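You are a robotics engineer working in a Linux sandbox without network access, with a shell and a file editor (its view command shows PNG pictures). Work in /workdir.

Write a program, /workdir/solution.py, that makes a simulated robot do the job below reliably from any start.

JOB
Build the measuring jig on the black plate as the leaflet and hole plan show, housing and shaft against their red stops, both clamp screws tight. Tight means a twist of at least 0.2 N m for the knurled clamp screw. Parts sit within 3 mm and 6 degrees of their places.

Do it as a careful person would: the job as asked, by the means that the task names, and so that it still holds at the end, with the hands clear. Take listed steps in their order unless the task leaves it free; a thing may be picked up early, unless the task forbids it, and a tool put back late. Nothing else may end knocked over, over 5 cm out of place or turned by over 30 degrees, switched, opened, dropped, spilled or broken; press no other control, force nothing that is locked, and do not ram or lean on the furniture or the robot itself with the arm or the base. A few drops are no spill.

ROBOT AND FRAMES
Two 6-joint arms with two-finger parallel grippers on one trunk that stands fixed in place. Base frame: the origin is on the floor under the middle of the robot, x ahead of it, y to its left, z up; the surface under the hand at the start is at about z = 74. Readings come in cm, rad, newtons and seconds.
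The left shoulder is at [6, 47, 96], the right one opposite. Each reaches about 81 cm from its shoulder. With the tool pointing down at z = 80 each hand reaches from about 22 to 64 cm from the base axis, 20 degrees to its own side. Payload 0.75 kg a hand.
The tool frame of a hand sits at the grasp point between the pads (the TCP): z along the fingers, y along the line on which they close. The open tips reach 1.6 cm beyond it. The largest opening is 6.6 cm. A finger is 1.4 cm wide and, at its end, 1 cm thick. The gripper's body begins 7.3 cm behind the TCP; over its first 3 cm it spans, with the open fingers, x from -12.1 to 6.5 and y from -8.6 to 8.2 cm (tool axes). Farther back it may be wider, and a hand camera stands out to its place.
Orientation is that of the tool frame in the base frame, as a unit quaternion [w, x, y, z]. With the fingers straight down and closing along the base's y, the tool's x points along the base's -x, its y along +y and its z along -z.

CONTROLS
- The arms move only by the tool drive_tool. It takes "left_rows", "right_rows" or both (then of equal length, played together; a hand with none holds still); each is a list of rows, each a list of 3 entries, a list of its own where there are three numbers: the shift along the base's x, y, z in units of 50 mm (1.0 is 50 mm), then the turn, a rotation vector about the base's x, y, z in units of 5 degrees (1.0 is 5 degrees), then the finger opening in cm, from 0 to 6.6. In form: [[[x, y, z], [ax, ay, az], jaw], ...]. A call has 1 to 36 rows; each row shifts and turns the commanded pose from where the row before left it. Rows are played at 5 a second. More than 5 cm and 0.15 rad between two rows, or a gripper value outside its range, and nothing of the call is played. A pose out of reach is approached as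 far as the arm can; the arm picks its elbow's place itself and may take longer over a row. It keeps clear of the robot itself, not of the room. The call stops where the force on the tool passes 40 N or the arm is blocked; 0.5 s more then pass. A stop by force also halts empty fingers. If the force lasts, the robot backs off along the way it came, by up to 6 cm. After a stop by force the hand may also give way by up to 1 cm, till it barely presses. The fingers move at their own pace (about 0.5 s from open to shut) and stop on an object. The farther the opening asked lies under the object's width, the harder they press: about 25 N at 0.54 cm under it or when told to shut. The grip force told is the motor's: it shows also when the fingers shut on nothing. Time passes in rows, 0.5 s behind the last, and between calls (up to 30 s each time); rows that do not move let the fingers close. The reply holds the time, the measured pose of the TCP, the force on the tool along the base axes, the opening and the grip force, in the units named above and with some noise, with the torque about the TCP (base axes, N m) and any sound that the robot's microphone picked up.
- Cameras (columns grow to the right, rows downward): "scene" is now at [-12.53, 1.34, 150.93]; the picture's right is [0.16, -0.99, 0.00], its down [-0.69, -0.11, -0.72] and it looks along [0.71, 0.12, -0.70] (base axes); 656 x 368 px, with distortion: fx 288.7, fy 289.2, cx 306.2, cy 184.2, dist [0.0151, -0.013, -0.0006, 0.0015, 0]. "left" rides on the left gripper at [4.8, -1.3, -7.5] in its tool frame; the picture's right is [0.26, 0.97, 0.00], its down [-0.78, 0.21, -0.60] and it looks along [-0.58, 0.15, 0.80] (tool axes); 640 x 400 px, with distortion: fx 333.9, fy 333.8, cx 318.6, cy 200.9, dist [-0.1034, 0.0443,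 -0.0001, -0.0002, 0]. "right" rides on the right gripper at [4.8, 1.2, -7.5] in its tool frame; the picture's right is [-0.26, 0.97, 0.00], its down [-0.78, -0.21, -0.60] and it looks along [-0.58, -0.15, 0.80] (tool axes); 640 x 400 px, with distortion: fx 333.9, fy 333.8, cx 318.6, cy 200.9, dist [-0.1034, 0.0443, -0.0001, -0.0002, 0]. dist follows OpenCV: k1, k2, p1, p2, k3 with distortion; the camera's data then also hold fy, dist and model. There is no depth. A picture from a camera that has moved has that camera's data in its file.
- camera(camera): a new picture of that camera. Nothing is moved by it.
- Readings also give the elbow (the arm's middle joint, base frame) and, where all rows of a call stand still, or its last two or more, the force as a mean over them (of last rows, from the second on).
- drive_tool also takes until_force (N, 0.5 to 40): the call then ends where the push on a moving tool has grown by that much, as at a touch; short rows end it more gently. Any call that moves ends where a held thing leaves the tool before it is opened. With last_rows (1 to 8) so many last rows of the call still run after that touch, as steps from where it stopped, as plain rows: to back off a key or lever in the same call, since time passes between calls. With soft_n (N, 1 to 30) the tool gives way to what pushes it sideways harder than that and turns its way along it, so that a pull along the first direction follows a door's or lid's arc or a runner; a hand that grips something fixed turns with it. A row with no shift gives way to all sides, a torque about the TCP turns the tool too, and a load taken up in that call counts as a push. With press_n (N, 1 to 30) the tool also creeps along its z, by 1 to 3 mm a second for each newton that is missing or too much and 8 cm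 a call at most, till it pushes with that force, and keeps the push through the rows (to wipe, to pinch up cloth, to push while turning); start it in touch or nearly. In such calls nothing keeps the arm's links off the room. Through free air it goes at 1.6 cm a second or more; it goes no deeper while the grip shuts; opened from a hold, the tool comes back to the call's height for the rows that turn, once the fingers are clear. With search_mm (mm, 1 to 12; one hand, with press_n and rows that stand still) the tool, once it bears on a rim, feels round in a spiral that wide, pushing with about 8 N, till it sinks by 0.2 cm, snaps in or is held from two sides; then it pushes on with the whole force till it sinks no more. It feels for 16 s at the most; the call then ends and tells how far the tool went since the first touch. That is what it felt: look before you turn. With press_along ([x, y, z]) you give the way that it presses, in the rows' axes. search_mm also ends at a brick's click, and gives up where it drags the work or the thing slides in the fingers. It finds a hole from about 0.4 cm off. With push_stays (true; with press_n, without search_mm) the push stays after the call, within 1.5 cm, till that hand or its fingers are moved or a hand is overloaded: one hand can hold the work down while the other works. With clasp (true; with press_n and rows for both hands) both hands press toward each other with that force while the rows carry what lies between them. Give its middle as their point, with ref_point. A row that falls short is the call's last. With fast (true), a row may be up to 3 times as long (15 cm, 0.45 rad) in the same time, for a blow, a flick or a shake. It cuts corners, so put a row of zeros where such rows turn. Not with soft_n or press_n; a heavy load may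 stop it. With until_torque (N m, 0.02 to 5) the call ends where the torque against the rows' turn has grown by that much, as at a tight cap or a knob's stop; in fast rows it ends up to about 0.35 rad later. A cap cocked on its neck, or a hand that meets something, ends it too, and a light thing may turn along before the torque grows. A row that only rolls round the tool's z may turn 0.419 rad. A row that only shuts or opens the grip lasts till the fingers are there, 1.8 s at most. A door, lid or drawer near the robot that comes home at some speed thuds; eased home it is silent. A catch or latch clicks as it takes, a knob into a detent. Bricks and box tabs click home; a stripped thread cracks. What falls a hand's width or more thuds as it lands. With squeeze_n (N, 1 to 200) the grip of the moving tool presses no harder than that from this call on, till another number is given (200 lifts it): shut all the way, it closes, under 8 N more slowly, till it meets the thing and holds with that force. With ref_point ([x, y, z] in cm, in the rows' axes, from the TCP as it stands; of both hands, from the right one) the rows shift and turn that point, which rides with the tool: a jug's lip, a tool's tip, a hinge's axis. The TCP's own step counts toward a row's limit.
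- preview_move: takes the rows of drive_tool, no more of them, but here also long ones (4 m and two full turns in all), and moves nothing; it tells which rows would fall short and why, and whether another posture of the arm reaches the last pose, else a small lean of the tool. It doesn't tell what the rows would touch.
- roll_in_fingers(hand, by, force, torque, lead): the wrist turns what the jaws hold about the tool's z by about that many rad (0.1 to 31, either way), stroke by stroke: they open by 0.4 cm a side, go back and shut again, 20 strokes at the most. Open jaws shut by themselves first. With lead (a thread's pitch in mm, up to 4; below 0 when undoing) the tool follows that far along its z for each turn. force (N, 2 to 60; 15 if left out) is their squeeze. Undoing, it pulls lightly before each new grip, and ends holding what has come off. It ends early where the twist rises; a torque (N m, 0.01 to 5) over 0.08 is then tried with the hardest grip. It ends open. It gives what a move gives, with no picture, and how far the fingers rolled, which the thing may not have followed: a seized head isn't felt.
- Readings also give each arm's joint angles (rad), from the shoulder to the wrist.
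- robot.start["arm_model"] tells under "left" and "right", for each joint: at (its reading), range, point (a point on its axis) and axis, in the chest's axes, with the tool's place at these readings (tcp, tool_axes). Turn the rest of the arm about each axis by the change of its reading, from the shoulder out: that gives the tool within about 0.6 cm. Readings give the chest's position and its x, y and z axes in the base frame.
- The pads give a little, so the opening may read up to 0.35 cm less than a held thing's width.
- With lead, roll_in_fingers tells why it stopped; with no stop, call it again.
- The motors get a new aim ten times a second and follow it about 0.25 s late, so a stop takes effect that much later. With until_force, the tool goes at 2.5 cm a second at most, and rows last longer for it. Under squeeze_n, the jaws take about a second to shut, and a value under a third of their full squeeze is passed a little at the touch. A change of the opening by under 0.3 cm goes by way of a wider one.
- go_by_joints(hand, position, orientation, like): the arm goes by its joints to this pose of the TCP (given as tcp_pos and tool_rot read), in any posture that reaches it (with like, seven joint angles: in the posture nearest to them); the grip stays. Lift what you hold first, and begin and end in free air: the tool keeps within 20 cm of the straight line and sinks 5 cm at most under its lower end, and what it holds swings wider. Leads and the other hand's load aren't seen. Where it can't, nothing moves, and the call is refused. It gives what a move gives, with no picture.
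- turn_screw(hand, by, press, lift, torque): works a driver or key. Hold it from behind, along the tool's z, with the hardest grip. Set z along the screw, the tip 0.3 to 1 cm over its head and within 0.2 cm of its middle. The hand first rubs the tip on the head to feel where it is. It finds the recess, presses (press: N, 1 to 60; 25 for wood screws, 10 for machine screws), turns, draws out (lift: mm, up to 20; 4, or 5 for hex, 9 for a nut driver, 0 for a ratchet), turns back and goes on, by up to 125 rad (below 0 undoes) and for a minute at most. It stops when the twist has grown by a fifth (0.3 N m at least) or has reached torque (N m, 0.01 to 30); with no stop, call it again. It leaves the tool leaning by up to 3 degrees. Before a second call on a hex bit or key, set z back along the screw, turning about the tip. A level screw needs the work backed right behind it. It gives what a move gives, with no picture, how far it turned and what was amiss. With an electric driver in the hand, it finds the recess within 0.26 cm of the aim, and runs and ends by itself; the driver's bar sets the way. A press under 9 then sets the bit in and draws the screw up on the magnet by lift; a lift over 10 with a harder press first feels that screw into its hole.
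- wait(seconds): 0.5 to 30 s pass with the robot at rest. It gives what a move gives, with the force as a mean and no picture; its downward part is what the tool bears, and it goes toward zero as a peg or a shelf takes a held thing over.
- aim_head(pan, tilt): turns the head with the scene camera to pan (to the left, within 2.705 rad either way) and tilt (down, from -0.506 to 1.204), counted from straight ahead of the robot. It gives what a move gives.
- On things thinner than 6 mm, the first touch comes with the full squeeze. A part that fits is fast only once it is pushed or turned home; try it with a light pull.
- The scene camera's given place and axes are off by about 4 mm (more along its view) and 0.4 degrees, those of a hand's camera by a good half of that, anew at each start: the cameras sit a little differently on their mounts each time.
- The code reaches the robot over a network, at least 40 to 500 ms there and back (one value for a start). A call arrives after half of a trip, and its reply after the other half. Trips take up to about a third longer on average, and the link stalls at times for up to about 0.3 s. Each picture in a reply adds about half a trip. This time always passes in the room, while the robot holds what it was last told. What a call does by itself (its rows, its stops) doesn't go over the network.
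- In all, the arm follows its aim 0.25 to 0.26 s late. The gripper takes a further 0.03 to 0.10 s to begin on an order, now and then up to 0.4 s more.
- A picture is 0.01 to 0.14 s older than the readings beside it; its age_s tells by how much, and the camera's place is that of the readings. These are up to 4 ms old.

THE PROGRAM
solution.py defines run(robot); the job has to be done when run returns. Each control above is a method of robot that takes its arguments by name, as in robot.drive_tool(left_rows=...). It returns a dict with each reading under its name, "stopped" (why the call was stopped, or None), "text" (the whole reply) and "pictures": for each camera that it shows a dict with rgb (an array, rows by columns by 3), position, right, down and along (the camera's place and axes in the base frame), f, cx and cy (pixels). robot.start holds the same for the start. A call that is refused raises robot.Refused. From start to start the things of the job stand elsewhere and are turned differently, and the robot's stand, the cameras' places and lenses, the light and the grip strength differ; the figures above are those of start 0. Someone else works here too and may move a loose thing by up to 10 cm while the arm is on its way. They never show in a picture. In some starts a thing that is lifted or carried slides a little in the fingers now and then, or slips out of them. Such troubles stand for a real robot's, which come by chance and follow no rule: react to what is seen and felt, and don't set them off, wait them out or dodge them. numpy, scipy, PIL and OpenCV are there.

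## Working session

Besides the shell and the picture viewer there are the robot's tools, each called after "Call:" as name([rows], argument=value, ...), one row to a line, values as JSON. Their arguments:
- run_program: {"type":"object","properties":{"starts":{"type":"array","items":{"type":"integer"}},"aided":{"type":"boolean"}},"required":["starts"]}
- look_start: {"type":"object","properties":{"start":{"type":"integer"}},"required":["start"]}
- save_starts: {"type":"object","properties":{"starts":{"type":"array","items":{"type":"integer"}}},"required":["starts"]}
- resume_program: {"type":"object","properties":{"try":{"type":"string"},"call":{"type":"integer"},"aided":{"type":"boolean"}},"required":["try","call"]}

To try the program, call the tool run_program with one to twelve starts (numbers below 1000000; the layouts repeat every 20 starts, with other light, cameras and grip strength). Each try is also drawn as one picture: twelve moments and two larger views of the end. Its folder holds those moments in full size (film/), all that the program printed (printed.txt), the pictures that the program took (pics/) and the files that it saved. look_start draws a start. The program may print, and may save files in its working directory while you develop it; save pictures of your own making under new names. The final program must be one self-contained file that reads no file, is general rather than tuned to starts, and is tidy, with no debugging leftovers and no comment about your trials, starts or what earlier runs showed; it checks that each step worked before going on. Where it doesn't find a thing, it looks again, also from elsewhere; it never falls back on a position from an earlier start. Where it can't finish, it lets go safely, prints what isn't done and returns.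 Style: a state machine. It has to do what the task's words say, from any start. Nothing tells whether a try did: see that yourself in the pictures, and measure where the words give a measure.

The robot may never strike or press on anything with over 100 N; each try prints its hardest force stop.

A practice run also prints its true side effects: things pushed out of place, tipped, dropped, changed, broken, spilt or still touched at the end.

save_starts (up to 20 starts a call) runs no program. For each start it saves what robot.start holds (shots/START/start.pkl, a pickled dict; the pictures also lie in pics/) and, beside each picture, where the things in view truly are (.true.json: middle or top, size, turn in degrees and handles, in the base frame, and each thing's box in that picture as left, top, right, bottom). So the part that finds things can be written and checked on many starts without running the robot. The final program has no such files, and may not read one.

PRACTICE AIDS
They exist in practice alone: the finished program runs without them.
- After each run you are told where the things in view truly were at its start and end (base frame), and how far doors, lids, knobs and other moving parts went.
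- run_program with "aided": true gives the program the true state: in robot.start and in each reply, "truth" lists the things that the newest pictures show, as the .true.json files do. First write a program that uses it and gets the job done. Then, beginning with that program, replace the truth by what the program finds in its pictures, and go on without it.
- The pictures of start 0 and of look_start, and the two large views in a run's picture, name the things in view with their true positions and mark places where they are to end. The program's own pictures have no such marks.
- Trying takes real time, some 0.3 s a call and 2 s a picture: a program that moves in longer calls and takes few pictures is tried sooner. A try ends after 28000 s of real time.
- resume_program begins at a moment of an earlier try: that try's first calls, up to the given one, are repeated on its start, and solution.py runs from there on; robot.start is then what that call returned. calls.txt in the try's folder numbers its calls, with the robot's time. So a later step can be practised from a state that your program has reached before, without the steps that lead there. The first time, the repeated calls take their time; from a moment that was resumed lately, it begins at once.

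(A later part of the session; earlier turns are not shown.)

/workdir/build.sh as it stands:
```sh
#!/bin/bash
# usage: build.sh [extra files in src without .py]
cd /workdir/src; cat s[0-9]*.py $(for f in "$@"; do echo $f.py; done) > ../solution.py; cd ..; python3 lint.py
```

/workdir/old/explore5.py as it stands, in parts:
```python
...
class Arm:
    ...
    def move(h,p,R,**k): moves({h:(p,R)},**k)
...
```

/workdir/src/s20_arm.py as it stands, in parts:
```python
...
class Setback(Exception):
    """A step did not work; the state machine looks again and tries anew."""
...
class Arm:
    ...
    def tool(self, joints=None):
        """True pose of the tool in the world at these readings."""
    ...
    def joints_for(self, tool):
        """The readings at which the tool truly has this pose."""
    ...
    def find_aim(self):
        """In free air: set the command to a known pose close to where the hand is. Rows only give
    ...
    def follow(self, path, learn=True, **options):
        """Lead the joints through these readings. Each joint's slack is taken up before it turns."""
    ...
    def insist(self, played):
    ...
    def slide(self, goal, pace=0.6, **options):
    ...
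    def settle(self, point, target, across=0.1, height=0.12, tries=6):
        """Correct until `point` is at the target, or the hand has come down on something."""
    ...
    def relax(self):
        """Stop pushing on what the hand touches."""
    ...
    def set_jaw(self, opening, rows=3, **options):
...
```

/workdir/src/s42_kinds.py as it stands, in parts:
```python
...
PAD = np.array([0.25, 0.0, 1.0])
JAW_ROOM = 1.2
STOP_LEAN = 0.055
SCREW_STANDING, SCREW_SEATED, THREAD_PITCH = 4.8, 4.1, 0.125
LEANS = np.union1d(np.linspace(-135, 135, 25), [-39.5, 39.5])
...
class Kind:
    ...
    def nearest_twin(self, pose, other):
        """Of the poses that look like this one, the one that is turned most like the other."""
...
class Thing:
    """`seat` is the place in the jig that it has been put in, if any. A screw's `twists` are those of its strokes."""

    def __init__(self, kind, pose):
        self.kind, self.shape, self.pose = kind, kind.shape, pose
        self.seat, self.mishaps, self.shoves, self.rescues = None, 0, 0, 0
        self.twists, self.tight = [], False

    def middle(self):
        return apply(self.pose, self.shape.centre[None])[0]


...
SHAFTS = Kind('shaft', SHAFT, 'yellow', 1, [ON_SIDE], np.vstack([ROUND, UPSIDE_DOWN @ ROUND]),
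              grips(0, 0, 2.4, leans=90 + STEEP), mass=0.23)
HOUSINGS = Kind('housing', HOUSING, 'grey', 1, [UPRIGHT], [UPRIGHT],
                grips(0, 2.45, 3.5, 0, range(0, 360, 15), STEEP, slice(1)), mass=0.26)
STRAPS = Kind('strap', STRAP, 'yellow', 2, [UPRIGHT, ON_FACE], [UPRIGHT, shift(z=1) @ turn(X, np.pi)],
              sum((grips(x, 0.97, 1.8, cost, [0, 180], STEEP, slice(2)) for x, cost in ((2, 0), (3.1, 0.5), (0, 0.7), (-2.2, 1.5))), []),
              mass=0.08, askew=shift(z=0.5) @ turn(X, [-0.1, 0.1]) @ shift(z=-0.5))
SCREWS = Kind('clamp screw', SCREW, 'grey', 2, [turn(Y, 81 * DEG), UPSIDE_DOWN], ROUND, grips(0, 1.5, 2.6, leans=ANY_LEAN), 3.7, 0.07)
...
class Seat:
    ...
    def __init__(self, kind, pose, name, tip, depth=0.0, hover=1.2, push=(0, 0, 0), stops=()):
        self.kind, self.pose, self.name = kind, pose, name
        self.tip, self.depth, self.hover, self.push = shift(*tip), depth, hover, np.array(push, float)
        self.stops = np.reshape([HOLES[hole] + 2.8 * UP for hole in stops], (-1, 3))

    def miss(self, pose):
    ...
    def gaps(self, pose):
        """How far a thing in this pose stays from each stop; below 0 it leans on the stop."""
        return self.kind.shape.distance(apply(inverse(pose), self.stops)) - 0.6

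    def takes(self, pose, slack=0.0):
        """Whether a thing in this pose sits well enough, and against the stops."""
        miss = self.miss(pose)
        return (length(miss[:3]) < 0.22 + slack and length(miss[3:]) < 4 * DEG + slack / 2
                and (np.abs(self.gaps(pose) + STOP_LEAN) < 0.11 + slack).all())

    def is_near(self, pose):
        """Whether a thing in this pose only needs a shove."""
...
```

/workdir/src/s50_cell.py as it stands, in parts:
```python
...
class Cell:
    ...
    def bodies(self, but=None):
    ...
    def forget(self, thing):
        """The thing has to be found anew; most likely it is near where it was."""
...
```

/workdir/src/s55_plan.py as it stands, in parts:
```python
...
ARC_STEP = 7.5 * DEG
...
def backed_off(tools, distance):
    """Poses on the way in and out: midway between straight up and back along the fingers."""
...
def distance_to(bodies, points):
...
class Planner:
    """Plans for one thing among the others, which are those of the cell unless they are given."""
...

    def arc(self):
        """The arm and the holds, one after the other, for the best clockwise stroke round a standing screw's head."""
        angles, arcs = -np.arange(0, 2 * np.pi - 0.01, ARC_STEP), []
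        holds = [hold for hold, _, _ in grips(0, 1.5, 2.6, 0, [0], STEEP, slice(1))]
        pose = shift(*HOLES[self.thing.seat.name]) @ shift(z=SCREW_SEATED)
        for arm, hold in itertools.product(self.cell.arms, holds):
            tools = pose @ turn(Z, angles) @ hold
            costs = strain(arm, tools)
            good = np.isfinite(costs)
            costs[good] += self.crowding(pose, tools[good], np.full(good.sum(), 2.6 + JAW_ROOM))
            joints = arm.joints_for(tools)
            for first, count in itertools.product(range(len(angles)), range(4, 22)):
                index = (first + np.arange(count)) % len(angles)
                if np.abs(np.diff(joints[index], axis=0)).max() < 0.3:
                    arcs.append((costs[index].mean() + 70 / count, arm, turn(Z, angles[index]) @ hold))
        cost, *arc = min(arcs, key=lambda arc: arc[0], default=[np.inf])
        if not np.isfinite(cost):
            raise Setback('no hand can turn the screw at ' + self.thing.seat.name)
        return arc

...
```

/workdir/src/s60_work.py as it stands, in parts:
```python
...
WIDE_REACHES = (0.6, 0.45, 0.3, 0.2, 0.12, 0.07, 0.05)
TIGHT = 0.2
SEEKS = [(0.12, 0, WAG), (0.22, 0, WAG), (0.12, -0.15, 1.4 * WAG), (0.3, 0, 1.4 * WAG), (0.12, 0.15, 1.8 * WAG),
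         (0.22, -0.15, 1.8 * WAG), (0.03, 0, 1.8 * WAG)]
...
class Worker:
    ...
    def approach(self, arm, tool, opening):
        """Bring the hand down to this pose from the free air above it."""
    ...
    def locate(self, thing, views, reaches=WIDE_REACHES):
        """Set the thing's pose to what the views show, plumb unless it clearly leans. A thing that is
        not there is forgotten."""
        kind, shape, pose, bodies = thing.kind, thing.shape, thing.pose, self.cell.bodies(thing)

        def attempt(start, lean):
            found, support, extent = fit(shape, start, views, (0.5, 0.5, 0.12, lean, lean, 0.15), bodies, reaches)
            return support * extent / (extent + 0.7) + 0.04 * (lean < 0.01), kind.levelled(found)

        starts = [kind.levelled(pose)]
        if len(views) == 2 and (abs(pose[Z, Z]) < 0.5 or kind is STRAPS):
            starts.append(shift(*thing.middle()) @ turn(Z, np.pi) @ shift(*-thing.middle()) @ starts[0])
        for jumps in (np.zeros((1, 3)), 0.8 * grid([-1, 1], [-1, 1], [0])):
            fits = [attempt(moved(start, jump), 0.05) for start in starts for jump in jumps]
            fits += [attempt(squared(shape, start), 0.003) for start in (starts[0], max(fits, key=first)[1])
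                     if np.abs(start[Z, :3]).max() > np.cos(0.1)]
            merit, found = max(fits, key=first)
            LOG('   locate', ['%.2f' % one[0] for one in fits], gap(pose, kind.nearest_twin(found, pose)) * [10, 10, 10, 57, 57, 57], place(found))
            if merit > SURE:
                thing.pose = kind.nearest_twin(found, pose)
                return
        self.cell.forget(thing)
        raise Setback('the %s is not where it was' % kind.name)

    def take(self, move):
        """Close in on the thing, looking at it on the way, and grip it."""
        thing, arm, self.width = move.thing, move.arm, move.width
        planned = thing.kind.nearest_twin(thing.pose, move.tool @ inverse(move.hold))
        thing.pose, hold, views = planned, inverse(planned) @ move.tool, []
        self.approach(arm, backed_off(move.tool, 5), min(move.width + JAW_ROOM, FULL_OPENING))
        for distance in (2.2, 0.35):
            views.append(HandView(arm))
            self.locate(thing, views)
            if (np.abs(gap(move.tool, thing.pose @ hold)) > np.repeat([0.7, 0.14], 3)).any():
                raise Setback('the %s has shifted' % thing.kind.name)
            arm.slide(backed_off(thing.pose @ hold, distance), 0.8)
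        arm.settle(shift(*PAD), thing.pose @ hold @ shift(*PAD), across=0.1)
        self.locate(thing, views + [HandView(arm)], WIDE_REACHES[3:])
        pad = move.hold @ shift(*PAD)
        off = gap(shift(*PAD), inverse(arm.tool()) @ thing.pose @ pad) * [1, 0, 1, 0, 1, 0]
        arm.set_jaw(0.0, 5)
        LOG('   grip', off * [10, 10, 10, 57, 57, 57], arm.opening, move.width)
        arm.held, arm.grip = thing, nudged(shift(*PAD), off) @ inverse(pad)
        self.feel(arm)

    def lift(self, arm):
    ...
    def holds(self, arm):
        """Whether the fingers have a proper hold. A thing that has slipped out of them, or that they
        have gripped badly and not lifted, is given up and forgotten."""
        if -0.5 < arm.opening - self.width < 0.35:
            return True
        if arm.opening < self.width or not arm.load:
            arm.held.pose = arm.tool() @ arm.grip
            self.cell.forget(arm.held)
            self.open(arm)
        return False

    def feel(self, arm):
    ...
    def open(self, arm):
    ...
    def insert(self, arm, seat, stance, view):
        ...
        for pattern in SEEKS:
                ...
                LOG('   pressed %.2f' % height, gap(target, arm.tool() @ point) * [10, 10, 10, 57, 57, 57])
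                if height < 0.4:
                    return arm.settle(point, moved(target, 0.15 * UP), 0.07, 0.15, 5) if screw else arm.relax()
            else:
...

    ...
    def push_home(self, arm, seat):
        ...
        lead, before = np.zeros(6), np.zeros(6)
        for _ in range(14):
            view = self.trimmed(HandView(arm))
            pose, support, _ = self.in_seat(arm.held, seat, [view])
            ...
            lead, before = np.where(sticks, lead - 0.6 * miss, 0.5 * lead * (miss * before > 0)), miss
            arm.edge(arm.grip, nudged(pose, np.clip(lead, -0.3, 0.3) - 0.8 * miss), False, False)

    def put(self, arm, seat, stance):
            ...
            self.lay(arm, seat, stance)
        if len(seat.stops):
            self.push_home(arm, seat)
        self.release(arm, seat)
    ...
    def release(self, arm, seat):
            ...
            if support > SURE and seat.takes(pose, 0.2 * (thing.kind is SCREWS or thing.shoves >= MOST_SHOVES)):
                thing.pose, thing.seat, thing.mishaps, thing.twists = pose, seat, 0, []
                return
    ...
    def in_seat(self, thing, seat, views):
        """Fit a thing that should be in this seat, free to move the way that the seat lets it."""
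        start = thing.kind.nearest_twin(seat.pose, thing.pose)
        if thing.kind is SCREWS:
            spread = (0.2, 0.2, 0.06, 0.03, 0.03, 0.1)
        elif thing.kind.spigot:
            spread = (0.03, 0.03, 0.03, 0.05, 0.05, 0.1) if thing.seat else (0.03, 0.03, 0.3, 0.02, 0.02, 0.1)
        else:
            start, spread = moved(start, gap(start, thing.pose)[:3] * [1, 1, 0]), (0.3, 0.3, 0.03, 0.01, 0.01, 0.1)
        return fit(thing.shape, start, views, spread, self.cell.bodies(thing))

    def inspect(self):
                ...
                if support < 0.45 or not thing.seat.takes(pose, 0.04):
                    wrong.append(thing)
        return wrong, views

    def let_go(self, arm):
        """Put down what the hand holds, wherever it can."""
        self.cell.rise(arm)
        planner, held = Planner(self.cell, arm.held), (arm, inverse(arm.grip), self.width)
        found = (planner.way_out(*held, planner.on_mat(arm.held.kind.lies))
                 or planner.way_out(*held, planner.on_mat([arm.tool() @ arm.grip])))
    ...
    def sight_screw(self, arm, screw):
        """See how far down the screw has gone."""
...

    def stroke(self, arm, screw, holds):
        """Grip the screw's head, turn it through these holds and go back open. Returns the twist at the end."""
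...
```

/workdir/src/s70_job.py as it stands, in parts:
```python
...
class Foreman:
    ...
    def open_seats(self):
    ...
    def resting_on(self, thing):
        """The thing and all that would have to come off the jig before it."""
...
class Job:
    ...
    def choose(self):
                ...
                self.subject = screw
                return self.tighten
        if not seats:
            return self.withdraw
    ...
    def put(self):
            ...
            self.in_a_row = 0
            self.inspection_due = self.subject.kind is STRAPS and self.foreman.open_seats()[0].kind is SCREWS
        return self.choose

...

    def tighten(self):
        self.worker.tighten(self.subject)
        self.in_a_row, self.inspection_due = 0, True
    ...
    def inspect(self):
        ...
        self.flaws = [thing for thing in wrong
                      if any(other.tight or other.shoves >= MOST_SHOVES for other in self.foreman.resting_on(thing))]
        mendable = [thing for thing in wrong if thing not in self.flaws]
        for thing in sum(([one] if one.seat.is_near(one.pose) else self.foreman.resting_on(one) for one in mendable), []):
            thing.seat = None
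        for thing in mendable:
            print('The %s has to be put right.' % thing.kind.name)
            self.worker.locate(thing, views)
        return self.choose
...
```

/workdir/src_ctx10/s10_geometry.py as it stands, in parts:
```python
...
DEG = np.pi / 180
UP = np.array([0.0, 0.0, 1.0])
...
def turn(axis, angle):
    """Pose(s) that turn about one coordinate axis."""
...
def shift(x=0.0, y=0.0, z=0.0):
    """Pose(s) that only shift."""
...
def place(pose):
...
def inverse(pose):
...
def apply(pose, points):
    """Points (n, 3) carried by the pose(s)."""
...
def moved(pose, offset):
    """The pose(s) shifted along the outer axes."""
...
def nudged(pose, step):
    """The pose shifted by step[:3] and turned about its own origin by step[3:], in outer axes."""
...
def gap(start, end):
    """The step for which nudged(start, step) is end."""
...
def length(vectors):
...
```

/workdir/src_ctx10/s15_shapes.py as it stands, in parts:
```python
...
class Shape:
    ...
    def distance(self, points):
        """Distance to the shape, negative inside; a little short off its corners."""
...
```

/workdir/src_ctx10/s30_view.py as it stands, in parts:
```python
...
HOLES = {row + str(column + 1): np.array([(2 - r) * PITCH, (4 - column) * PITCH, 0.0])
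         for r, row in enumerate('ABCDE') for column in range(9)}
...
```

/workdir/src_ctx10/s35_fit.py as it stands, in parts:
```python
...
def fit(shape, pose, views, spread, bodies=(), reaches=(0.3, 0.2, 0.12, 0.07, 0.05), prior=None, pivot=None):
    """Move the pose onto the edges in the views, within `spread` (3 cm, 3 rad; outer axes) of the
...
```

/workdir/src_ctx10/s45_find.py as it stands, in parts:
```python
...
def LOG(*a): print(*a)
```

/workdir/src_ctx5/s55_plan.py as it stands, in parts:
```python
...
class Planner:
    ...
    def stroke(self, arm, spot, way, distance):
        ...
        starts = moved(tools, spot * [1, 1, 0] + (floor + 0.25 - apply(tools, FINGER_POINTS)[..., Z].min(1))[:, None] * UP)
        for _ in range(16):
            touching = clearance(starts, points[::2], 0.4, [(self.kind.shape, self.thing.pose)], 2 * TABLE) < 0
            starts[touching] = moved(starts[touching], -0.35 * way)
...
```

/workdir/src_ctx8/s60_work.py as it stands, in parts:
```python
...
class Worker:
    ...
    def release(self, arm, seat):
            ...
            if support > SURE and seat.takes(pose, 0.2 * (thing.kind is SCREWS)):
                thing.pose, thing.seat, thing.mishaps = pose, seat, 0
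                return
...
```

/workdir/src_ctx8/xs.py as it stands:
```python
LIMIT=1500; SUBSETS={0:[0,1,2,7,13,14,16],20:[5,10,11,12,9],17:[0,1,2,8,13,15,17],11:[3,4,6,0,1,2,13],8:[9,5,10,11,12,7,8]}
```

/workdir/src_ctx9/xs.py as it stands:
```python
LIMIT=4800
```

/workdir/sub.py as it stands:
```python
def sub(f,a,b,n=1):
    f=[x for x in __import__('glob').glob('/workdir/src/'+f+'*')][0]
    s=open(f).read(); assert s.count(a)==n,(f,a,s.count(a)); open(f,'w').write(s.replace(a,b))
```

```bash
cd /workdir; export OPENBLAS_NUM_THREADS=1; cat > e1.py <<'E'
from sub import sub
import re
sub('s42',"STOP_LEAN = 0.055","STOP_LEAN = 0.06")
sub('s42',"+ STOP_LEAN) < 0.11 + slack","+ STOP_LEAN) < 0.12 + slack")
sub('s42','''if any. A screw's `twists` are those of its strokes."""''','''if any; `tight` is for screws."""''')
sub('s42','''        self.seat, self.mishaps, self.shoves, self.rescues = None, 0, 0, 0
        self.twists, self.tight = [], False
''','''        self.seat, self.tight = None, False
        self.mishaps, self.shoves, self.rescues = 0, 0, 0
''')
sub('s55','''    def arc(self):
        """The arm and the holds, one after the other, for the best clockwise stroke round a standing screw's head."""''',
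'''    def arc(self, longest):
        """The arm and the holds, one after the other, for the best clockwise stroke round a standing screw's head."""''')
sub('s55',"range(4, 22)):","range(4, round(longest / ARC_STEP) + 2)):")
# locate
sub('s60','''        if len(views) == 2 and (abs(pose[Z, Z]) < 0.5 or kind is STRAPS):
            starts.append(shift(*thing.middle()) @ turn(Z, np.pi) @ shift(*-thing.middle()) @ starts[0])
''','''        if len(views) == 2 and (kind.spigot or kind is STRAPS):
            middle = shift(*kind.filling.mean(0))
            starts.append(starts[0] @ middle @ turn(Y if kind.spigot else Z, np.pi) @ inverse(middle))
''')
sub('s60','''        arm.held, arm.grip = thing, nudged(shift(*PAD), off) @ inverse(pad)
''','''        arm.held, arm.grip = thing, nudged(shift(*PAD), off) @ inverse(pad)
        self.width = max(arm.opening, 0.7) if move.rough else move.width
''')
sub('s60','''        if arm.opening < self.width or not arm.load:
            arm.held.pose = arm.tool() @ arm.grip
            self.cell.forget(arm.held)
            self.open(arm)
        return False
''','''        if arm.opening > 0.3 and arm.load:
            self.width = arm.opening
        else:
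            arm.held.pose = arm.tool() @ arm.grip
            self.cell.forget(arm.held)
            self.open(arm)
        return False
''')
sub('s60','''                if height < 0.4:
''','''                if height < (0.4 if screw else 0.3) and length(gap(target, arm.tool() @ point)[:2]) < 0.42:
''')
sub('s60',"np.clip(lead, -0.3, 0.3) - 0.8 * miss)","np.clip(lead, -0.25, 0.25) - np.clip(0.7 * miss, -0.15, 0.15))")
sub('s60',"for _ in range(14):\n            view = self.trimmed","for _ in range(16):\n            view = self.trimmed")
sub('s60',"thing.pose, thing.seat, thing.mishaps, thing.twists = pose, seat, 0, []","thing.pose, thing.seat, thing.mishaps = pose, seat, 0")
sub('s60','''        start = thing.kind.nearest_twin(seat.pose, thing.pose)
        if thing.kind is SCREWS:
            spread = (0.2, 0.2, 0.06, 0.03, 0.03, 0.1)
        elif thing.kind.spigot:
            spread = (0.03, 0.03, 0.03, 0.05, 0.05, 0.1) if thing.seat else (0.03, 0.03, 0.3, 0.02, 0.02, 0.1)
        else:
            start, spread = moved(start, gap(start, thing.pose)[:3] * [1, 1, 0]), (0.3, 0.3, 0.03, 0.01, 0.01, 0.1)
        return fit(thing.shape, start, views, spread, self.cell.bodies(thing))
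''','''        starts, pivot = [thing.kind.nearest_twin(seat.pose, thing.pose)], None
        if thing.kind is SCREWS:
            spread = (0.2, 0.2, 0.06, 0.03, 0.03, 0.1)
        elif thing.kind.spigot:
            spread, pivot = (0.02, 0.02, 0.03, 0.05, 0.05, 0.1) if thing.seat else (0.03, 0.03, 0.3, 0.02, 0.02, 0.1), (0, 0, -1)
        else:
            spread = (0.3, 0.3, 0.03, 0.01, 0.01, 0.1)
            starts.append(moved(starts[0], gap(starts[0], thing.pose)[:3] * [1, 1, 0]))
        fits = [fit(thing.shape, start, views, spread, self.cell.bodies(thing), pivot=pivot) for start in starts]
        return max(fits, key=lambda one: one[1])
''')
sub('s60','''                    wrong.append(thing)
        return wrong, views
''','''                    wrong.append(thing)
        for thing, stop in itertools.product(things, things):
            if stop.seat.name in thing.seat.stops and thing not in wrong and stop not in wrong:
                apart = distance_to([(thing.shape, thing.pose)], apply(stop.pose, np.array([2.3 * UP]))).min() - 0.6
                LOG('   apart', stop.seat.name, '%.2f' % apart)
                wrong += [stop] * bool(apart > 0.17)
        return wrong, views
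''')
sub('s42','''        self.kind, self.pose, self.name = kind, pose, name
''','''        self.kind, self.pose, self.name, self.stops = kind, pose, name, stops
''')
sub('s42','''        self.stops = np.reshape([HOLES[hole] + 2.8 * UP for hole in stops], (-1, 3))
''','')
sub('s42','''        return self.kind.shape.distance(apply(inverse(pose), self.stops)) - 0.6
''','''        stops = np.reshape([HOLES[hole] + 2.8 * UP for hole in self.stops], (-1, 3))
        return self.kind.shape.distance(apply(inverse(pose), stops)) - 0.6
''')
sub('s60',"        if len(seat.stops):\n","        if seat.stops:\n")
s=open('src/s60_work.py').read(); i=s.index('    def stroke(self, arm, screw, holds):')
s=s[:i]+'''    def stroke(self, arm, screw, holds, dry):
        """Grip the screw's head, unless the stroke is to be dry, and turn through these holds. Returns
        the twist that the wrist reads at the end."""
        pad, axis = shift(*PAD), shift(*HOLES[screw.seat.name])
        levels = screw.pose[Z, 3] - (not dry) * THREAD_PITCH * ARC_STEP * np.arange(len(holds)) / (2 * np.pi)
        tools = axis @ shift(z=np.maximum(levels, SCREW_SEATED)) @ holds
        arm.settle(pad, tools[0] @ pad, 0.1, 0.15, 5)
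        if not dry:
            arm.set_jaw(0.0, 5)
        played = arm.follow(arm.joints_for(moved(tools, -0.1 * UP)), learn=False)
        twist = arm.tool()[:3, Z] @ arm.reply[arm.side + '_moment'] / arm.tool()[Z, Z]
        LOG('   stroke', arm.opening, 'twist %.2f' % twist, arm.reply[arm.side + '_moment'], arm.reply[arm.side + '_ft_force'], gap(tools[-1] @ pad, arm.tool() @ pad) * [10, 10, 10, 57, 57, 57])
        screw.pose = axis @ shift(z=max(levels[-1], SCREW_SEATED))
        arm.relax()
        arm.set_jaw(SCREWS.widths[0] + JAW_ROOM, 3)
        if not played:
            raise Setback('the stroke round the screw was cut short')
        return twist

    def strokes(self, screw, longest, dry=0):
        """Stroke after stroke round the screw's head, the first few of them dry, with a look now and then.
        Yields the turns made so far and the latest twist; the fingers are open then."""
        arm, holds = Planner(self.cell, screw).arc(longest)
        turns = (len(holds) - 1) * ARC_STEP / (2 * np.pi)
        LOG('  arc', arm.side, turns * 360, np.arccos(min(1, -holds[0, 2, 2])) / DEG, holds[0, 2, 0])
        self.approach(arm, backed_off(shift(*place(screw.pose)) @ holds[0], 2), SCREWS.widths[0] + JAW_ROOM)
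        self.sight_screw(arm, screw)
        arm.slide(screw.pose @ holds[0])
        for count in itertools.count(1 - dry):
            twist = self.stroke(arm, screw, holds, count < 1)
            if count % 3 == 0:
                self.sight_screw(arm, screw)
            yield max(count, 0) * turns, twist
            arm.find_aim()
            arm.insist(arm.follow(arm.joints_for(moved(screw.pose @ holds[::-1], 0.1 * UP))))

    def run_down(self, screw):
        """Turn the screw in long strokes till it is nearly down."""
        for turns, _ in self.strokes(screw, 150 * DEG):
            if screw.pose[Z, 3] < SCREW_NEARLY_DOWN:
                return
            if turns > 2.6 and screw.pose[Z, 3] > SCREW_STANDING - 0.1:
                screw.seat = None
                raise Setback('the thread does not take the screw')
            if turns > 7:
                raise Setback('the screw does not go down')

    def tighten(self, screw):
        """Turn the screw in short strokes, in which the fingers may slip without wandering off its head, till
        it has resisted four of them with enough twist beyond that of the wrist's own friction."""
        twists = []
        for turns, twist in self.strokes(screw, 60 * DEG, DRY_STROKES):
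            twists.append(twist)
            beyond = np.array(twists[DRY_STROKES:][-4:]) - np.mean(twists[:DRY_STROKES])
            if len(beyond) == 4 and beyond.mean() > TIGHT and beyond.min() > 0.7 * TIGHT and screw.pose[Z, 3] < SCREW_NEARLY_DOWN:
                screw.tight = True
                return
            if turns > 4.5:
                raise Setback('the screw does not tighten')
'''
open('src/s60_work.py','w').write(s)
sub('s60',"TIGHT = 0.2\n","TIGHT, DRY_STROKES = 0.2, 2\n")
sub('s42',"SCREW_STANDING, SCREW_SEATED, THREAD_PITCH = 4.8, 4.1, 0.125","SCREW_STANDING, SCREW_NEARLY_DOWN, SCREW_SEATED, THREAD_PITCH = 4.8, 4.3, 4.1, 0.125")
sub('s70',"""                return self.tighten
""","""                return self.run_down if screw.pose[Z, 3] > SCREW_NEARLY_DOWN else self.tighten
""")
sub('s70',"""    def tighten(self):
""","""    def run_down(self):
        self.worker.run_down(self.subject)
        return self.tighten

    def tighten(self):
""")
sub('s70',"""self.subject.kind is STRAPS and self.foreman.open_seats()[0].kind is SCREWS
""","""self.subject.kind in (HOUSINGS, STRAPS) and self.foreman.open_seats()[0].kind is not self.subject.kind
""")
E
python3 e1.py; grep -n "stops" src/s*.py | cut -c1-170; cat smoke.py
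```

```text
src/s42_kinds.py:94:    thing comes down from `hover` above that, and in the end it is pushed along `push` against the `stops`."""
src/s42_kinds.py:96:    def __init__(self, kind, pose, name, tip, depth=0.0, hover=1.2, push=(0, 0, 0), stops=()):
src/s42_kinds.py:97:        self.kind, self.pose, self.name, self.stops = kind, pose, name, stops
src/s42_kinds.py:106:        stops = np.reshape([HOLES[hole] + 2.8 * UP for hole in self.stops], (-1, 3))
src/s42_kinds.py:107:        return self.kind.shape.distance(apply(inverse(pose), stops)) - 0.6
src/s42_kinds.py:110:        """Whether a thing in this pose sits well enough, and against the stops."""
src/s42_kinds.py:117:        return len(self.stops) > 0 and (np.abs(self.miss(pose)) < [0.7, 0.7, 0.2, 0.06, 0.06, 0.14]).all()
src/s60_work.py:176:        """Set the thing down, a little short of its stops if it has any."""
src/s60_work.py:185:        """Slide the gripped thing against the stops of its seat. Arm and pads give, so the camera tells how
src/s60_work.py:197:            miss = (seat.miss(pose) - np.r_[STOP_LEAN * seat.push, 0, 0, 0]) * np.r_[seat.push, 0, 0, len(seat.stops) > 1]
src/s60_work.py:216:        if seat.stops:
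src/s60_work.py:221:        """Bring a thing that lies nearly right against its stops, without lifting it."""
src/s60_work.py:273:            if stop.seat.name in thing.seat.stops and thing not in wrong and stop not in wrong:
# offline smoke test of the execution with ideal joints and "perfect" perception
import os,sys; os.makedirs('/tmp/sm',exist_ok=True)
from tp import *
import dv
os.chdir('/tmp/sm'); os.system('rm -rf /tmp/sm/*')
G=dv.__dict__; exec(open('/workdir/src/xh.py').read(),G); G['_fit']=lambda shape,pose,views,*a,**k:(pose,.9,10.)
os.chdir('/workdir'); c=load(int(sys.argv[1])); os.chdir('/tmp/sm')
w=G['Wire'](c.robot); job=Job(w); job.cell=c; c.robot=w; job.foreman.cell=job.worker.cell=c
for a in c.arms: a.robot=w
for a in c.arms: w.r.cmd[a.side]=a.shoulder@forward(a.aim)
fk=w.r; dt=fk.drive_tool
def drive(**kw):
    out=dt(**kw)
    for a in c.arms:
        if out[a.side+'_opening']==0: out[a.side+'_opening']=job.worker.width-.14
        out[a.side+'_moment']=[0,0,.5 if any(t.kind is SCREWS and t.seat and not t.tight and t.pose[2,3]<4.3 for t in c.things) else 0]
    return out
fk.drive_tool=drive
pr=Arm.press
Arm.press=lambda s,p,t,w=0,e=0:(s.edge(p,t),0.)[1]
if len(sys.argv)>2: JIG[:]=[JIG[k] for k in eval(sys.argv[2])]
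job.run(job.choose); print(fk.calls,fk.rows)
```

```bash
cd /workdir; export OPENBLAS_NUM_THREADS=1; sed -i 's/\.shoves/.mendings/g; s/MOST_SHOVES/MOST_MENDINGS/g' src/s*.py; python3 - <<'E'
from sub import sub
sub('s70',"""        for thing in sum(([one] if one.seat.is_near(one.pose) else self.foreman.resting_on(one) for one in mendable), []):
            thing.seat = None
        for thing in mendable:
""","""        for thing in sum(([one] if one.seat.is_near(one.pose) else self.foreman.resting_on(one) for one in mendable), []):
            thing.seat = None
        for thing in mendable:
            thing.mendings += thing.kind not in (SHAFTS, HOUSINGS)
""")
s=open('smoke.py').read()
s=s.replace("if out[a.side+'_opening']==0: out[a.side+'_opening']=job.worker.width-.14","shut=out[a.side+'_opening']==0\n        if shut: out[a.side+'_opening']=job.worker.width-.14").replace(".5 if any(",".5 if shut and any(")
open('smoke.py','w').write(s)
E
./build.sh xh xs; cat src/xs.py; (timeout 300 python3 smoke.py 10; grep -E "^\[" /tmp/sm/log.txt | grep -vE "choose|fetch|put" | cut -c1-100; grep -c SETBACK /tmp/sm/log.txt)
```

```text
LIMIT=4500
The jig is built.
1028 5657
[inspect] call 585 pic 122 sim 0 real 16 cpu 17 
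[inspect] call 678 pic 140 sim 0 real 18 cpu 19 
[run_down] call 723 pic 148 sim 0 real 19 cpu 19 
[tighten] call 974 pic 162 sim 0 real 19 cpu 20 
[inspect] call 1014 pic 165 sim 0 real 20 cpu 20 
[run_down] call 1061 pic 173 sim 0 real 20 cpu 21 
[tighten] call 1155 pic 178 sim 0 real 20 cpu 21 
[inspect] call 1195 pic 181 sim 0 real 21 cpu 21 
[withdraw] call 1210 pic 184 sim 0 real 21 cpu 22 
[report] call 1212 pic 184 sim 0 real 21 cpu 22 
0
```

```bash
cd /workdir; ls; cat src/xs.py; wc -l src/s*.py; ./build.sh xh xs
```

```text
C5.pkl
C6.pkl
a.sh
a.txt
a16.txt
a17.txt
a6.txt
b.txt
build.sh
calib.py
dv.py
e1.py
fake.py
fx.py
kin.py
lay.py
lg.sh
lint.py
map.py
old
old5.py
pics
pl0.py
pl1.py
q.py
runs
sb.sh
shots
show.py
sight.pkl
smoke.py
solution.py
src
src_ctx10
src_ctx4
src_ctx5
src_ctx8
src_ctx9
st.sh
start0
sub.py
t.py
t2.py
t3.py
t4.py
things0.pkl
things1.pkl
things10.pkl
things11.pkl
things12.pkl
things16.pkl
things17.pkl
things18.pkl
things2.pkl
things3.pkl
things6.pkl
things7.pkl
things8.pkl
tp.py
tq.py
ts.py
tune.py
tune2.py
v
v.png
LIMIT=4500
   166 src/s10_geometry.py
   173 src/s15_shapes.py
   248 src/s20_arm.py
   183 src/s30_view.py
   130 src/s35_fit.py
   111 src/s40_scene.py
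   146 src/s42_kinds.py
   231 src/s45_find.py
   277 src/s50_cell.py
   344 src/s55_plan.py
   373 src/s60_work.py
   217 src/s70_job.py
  2599 total
```

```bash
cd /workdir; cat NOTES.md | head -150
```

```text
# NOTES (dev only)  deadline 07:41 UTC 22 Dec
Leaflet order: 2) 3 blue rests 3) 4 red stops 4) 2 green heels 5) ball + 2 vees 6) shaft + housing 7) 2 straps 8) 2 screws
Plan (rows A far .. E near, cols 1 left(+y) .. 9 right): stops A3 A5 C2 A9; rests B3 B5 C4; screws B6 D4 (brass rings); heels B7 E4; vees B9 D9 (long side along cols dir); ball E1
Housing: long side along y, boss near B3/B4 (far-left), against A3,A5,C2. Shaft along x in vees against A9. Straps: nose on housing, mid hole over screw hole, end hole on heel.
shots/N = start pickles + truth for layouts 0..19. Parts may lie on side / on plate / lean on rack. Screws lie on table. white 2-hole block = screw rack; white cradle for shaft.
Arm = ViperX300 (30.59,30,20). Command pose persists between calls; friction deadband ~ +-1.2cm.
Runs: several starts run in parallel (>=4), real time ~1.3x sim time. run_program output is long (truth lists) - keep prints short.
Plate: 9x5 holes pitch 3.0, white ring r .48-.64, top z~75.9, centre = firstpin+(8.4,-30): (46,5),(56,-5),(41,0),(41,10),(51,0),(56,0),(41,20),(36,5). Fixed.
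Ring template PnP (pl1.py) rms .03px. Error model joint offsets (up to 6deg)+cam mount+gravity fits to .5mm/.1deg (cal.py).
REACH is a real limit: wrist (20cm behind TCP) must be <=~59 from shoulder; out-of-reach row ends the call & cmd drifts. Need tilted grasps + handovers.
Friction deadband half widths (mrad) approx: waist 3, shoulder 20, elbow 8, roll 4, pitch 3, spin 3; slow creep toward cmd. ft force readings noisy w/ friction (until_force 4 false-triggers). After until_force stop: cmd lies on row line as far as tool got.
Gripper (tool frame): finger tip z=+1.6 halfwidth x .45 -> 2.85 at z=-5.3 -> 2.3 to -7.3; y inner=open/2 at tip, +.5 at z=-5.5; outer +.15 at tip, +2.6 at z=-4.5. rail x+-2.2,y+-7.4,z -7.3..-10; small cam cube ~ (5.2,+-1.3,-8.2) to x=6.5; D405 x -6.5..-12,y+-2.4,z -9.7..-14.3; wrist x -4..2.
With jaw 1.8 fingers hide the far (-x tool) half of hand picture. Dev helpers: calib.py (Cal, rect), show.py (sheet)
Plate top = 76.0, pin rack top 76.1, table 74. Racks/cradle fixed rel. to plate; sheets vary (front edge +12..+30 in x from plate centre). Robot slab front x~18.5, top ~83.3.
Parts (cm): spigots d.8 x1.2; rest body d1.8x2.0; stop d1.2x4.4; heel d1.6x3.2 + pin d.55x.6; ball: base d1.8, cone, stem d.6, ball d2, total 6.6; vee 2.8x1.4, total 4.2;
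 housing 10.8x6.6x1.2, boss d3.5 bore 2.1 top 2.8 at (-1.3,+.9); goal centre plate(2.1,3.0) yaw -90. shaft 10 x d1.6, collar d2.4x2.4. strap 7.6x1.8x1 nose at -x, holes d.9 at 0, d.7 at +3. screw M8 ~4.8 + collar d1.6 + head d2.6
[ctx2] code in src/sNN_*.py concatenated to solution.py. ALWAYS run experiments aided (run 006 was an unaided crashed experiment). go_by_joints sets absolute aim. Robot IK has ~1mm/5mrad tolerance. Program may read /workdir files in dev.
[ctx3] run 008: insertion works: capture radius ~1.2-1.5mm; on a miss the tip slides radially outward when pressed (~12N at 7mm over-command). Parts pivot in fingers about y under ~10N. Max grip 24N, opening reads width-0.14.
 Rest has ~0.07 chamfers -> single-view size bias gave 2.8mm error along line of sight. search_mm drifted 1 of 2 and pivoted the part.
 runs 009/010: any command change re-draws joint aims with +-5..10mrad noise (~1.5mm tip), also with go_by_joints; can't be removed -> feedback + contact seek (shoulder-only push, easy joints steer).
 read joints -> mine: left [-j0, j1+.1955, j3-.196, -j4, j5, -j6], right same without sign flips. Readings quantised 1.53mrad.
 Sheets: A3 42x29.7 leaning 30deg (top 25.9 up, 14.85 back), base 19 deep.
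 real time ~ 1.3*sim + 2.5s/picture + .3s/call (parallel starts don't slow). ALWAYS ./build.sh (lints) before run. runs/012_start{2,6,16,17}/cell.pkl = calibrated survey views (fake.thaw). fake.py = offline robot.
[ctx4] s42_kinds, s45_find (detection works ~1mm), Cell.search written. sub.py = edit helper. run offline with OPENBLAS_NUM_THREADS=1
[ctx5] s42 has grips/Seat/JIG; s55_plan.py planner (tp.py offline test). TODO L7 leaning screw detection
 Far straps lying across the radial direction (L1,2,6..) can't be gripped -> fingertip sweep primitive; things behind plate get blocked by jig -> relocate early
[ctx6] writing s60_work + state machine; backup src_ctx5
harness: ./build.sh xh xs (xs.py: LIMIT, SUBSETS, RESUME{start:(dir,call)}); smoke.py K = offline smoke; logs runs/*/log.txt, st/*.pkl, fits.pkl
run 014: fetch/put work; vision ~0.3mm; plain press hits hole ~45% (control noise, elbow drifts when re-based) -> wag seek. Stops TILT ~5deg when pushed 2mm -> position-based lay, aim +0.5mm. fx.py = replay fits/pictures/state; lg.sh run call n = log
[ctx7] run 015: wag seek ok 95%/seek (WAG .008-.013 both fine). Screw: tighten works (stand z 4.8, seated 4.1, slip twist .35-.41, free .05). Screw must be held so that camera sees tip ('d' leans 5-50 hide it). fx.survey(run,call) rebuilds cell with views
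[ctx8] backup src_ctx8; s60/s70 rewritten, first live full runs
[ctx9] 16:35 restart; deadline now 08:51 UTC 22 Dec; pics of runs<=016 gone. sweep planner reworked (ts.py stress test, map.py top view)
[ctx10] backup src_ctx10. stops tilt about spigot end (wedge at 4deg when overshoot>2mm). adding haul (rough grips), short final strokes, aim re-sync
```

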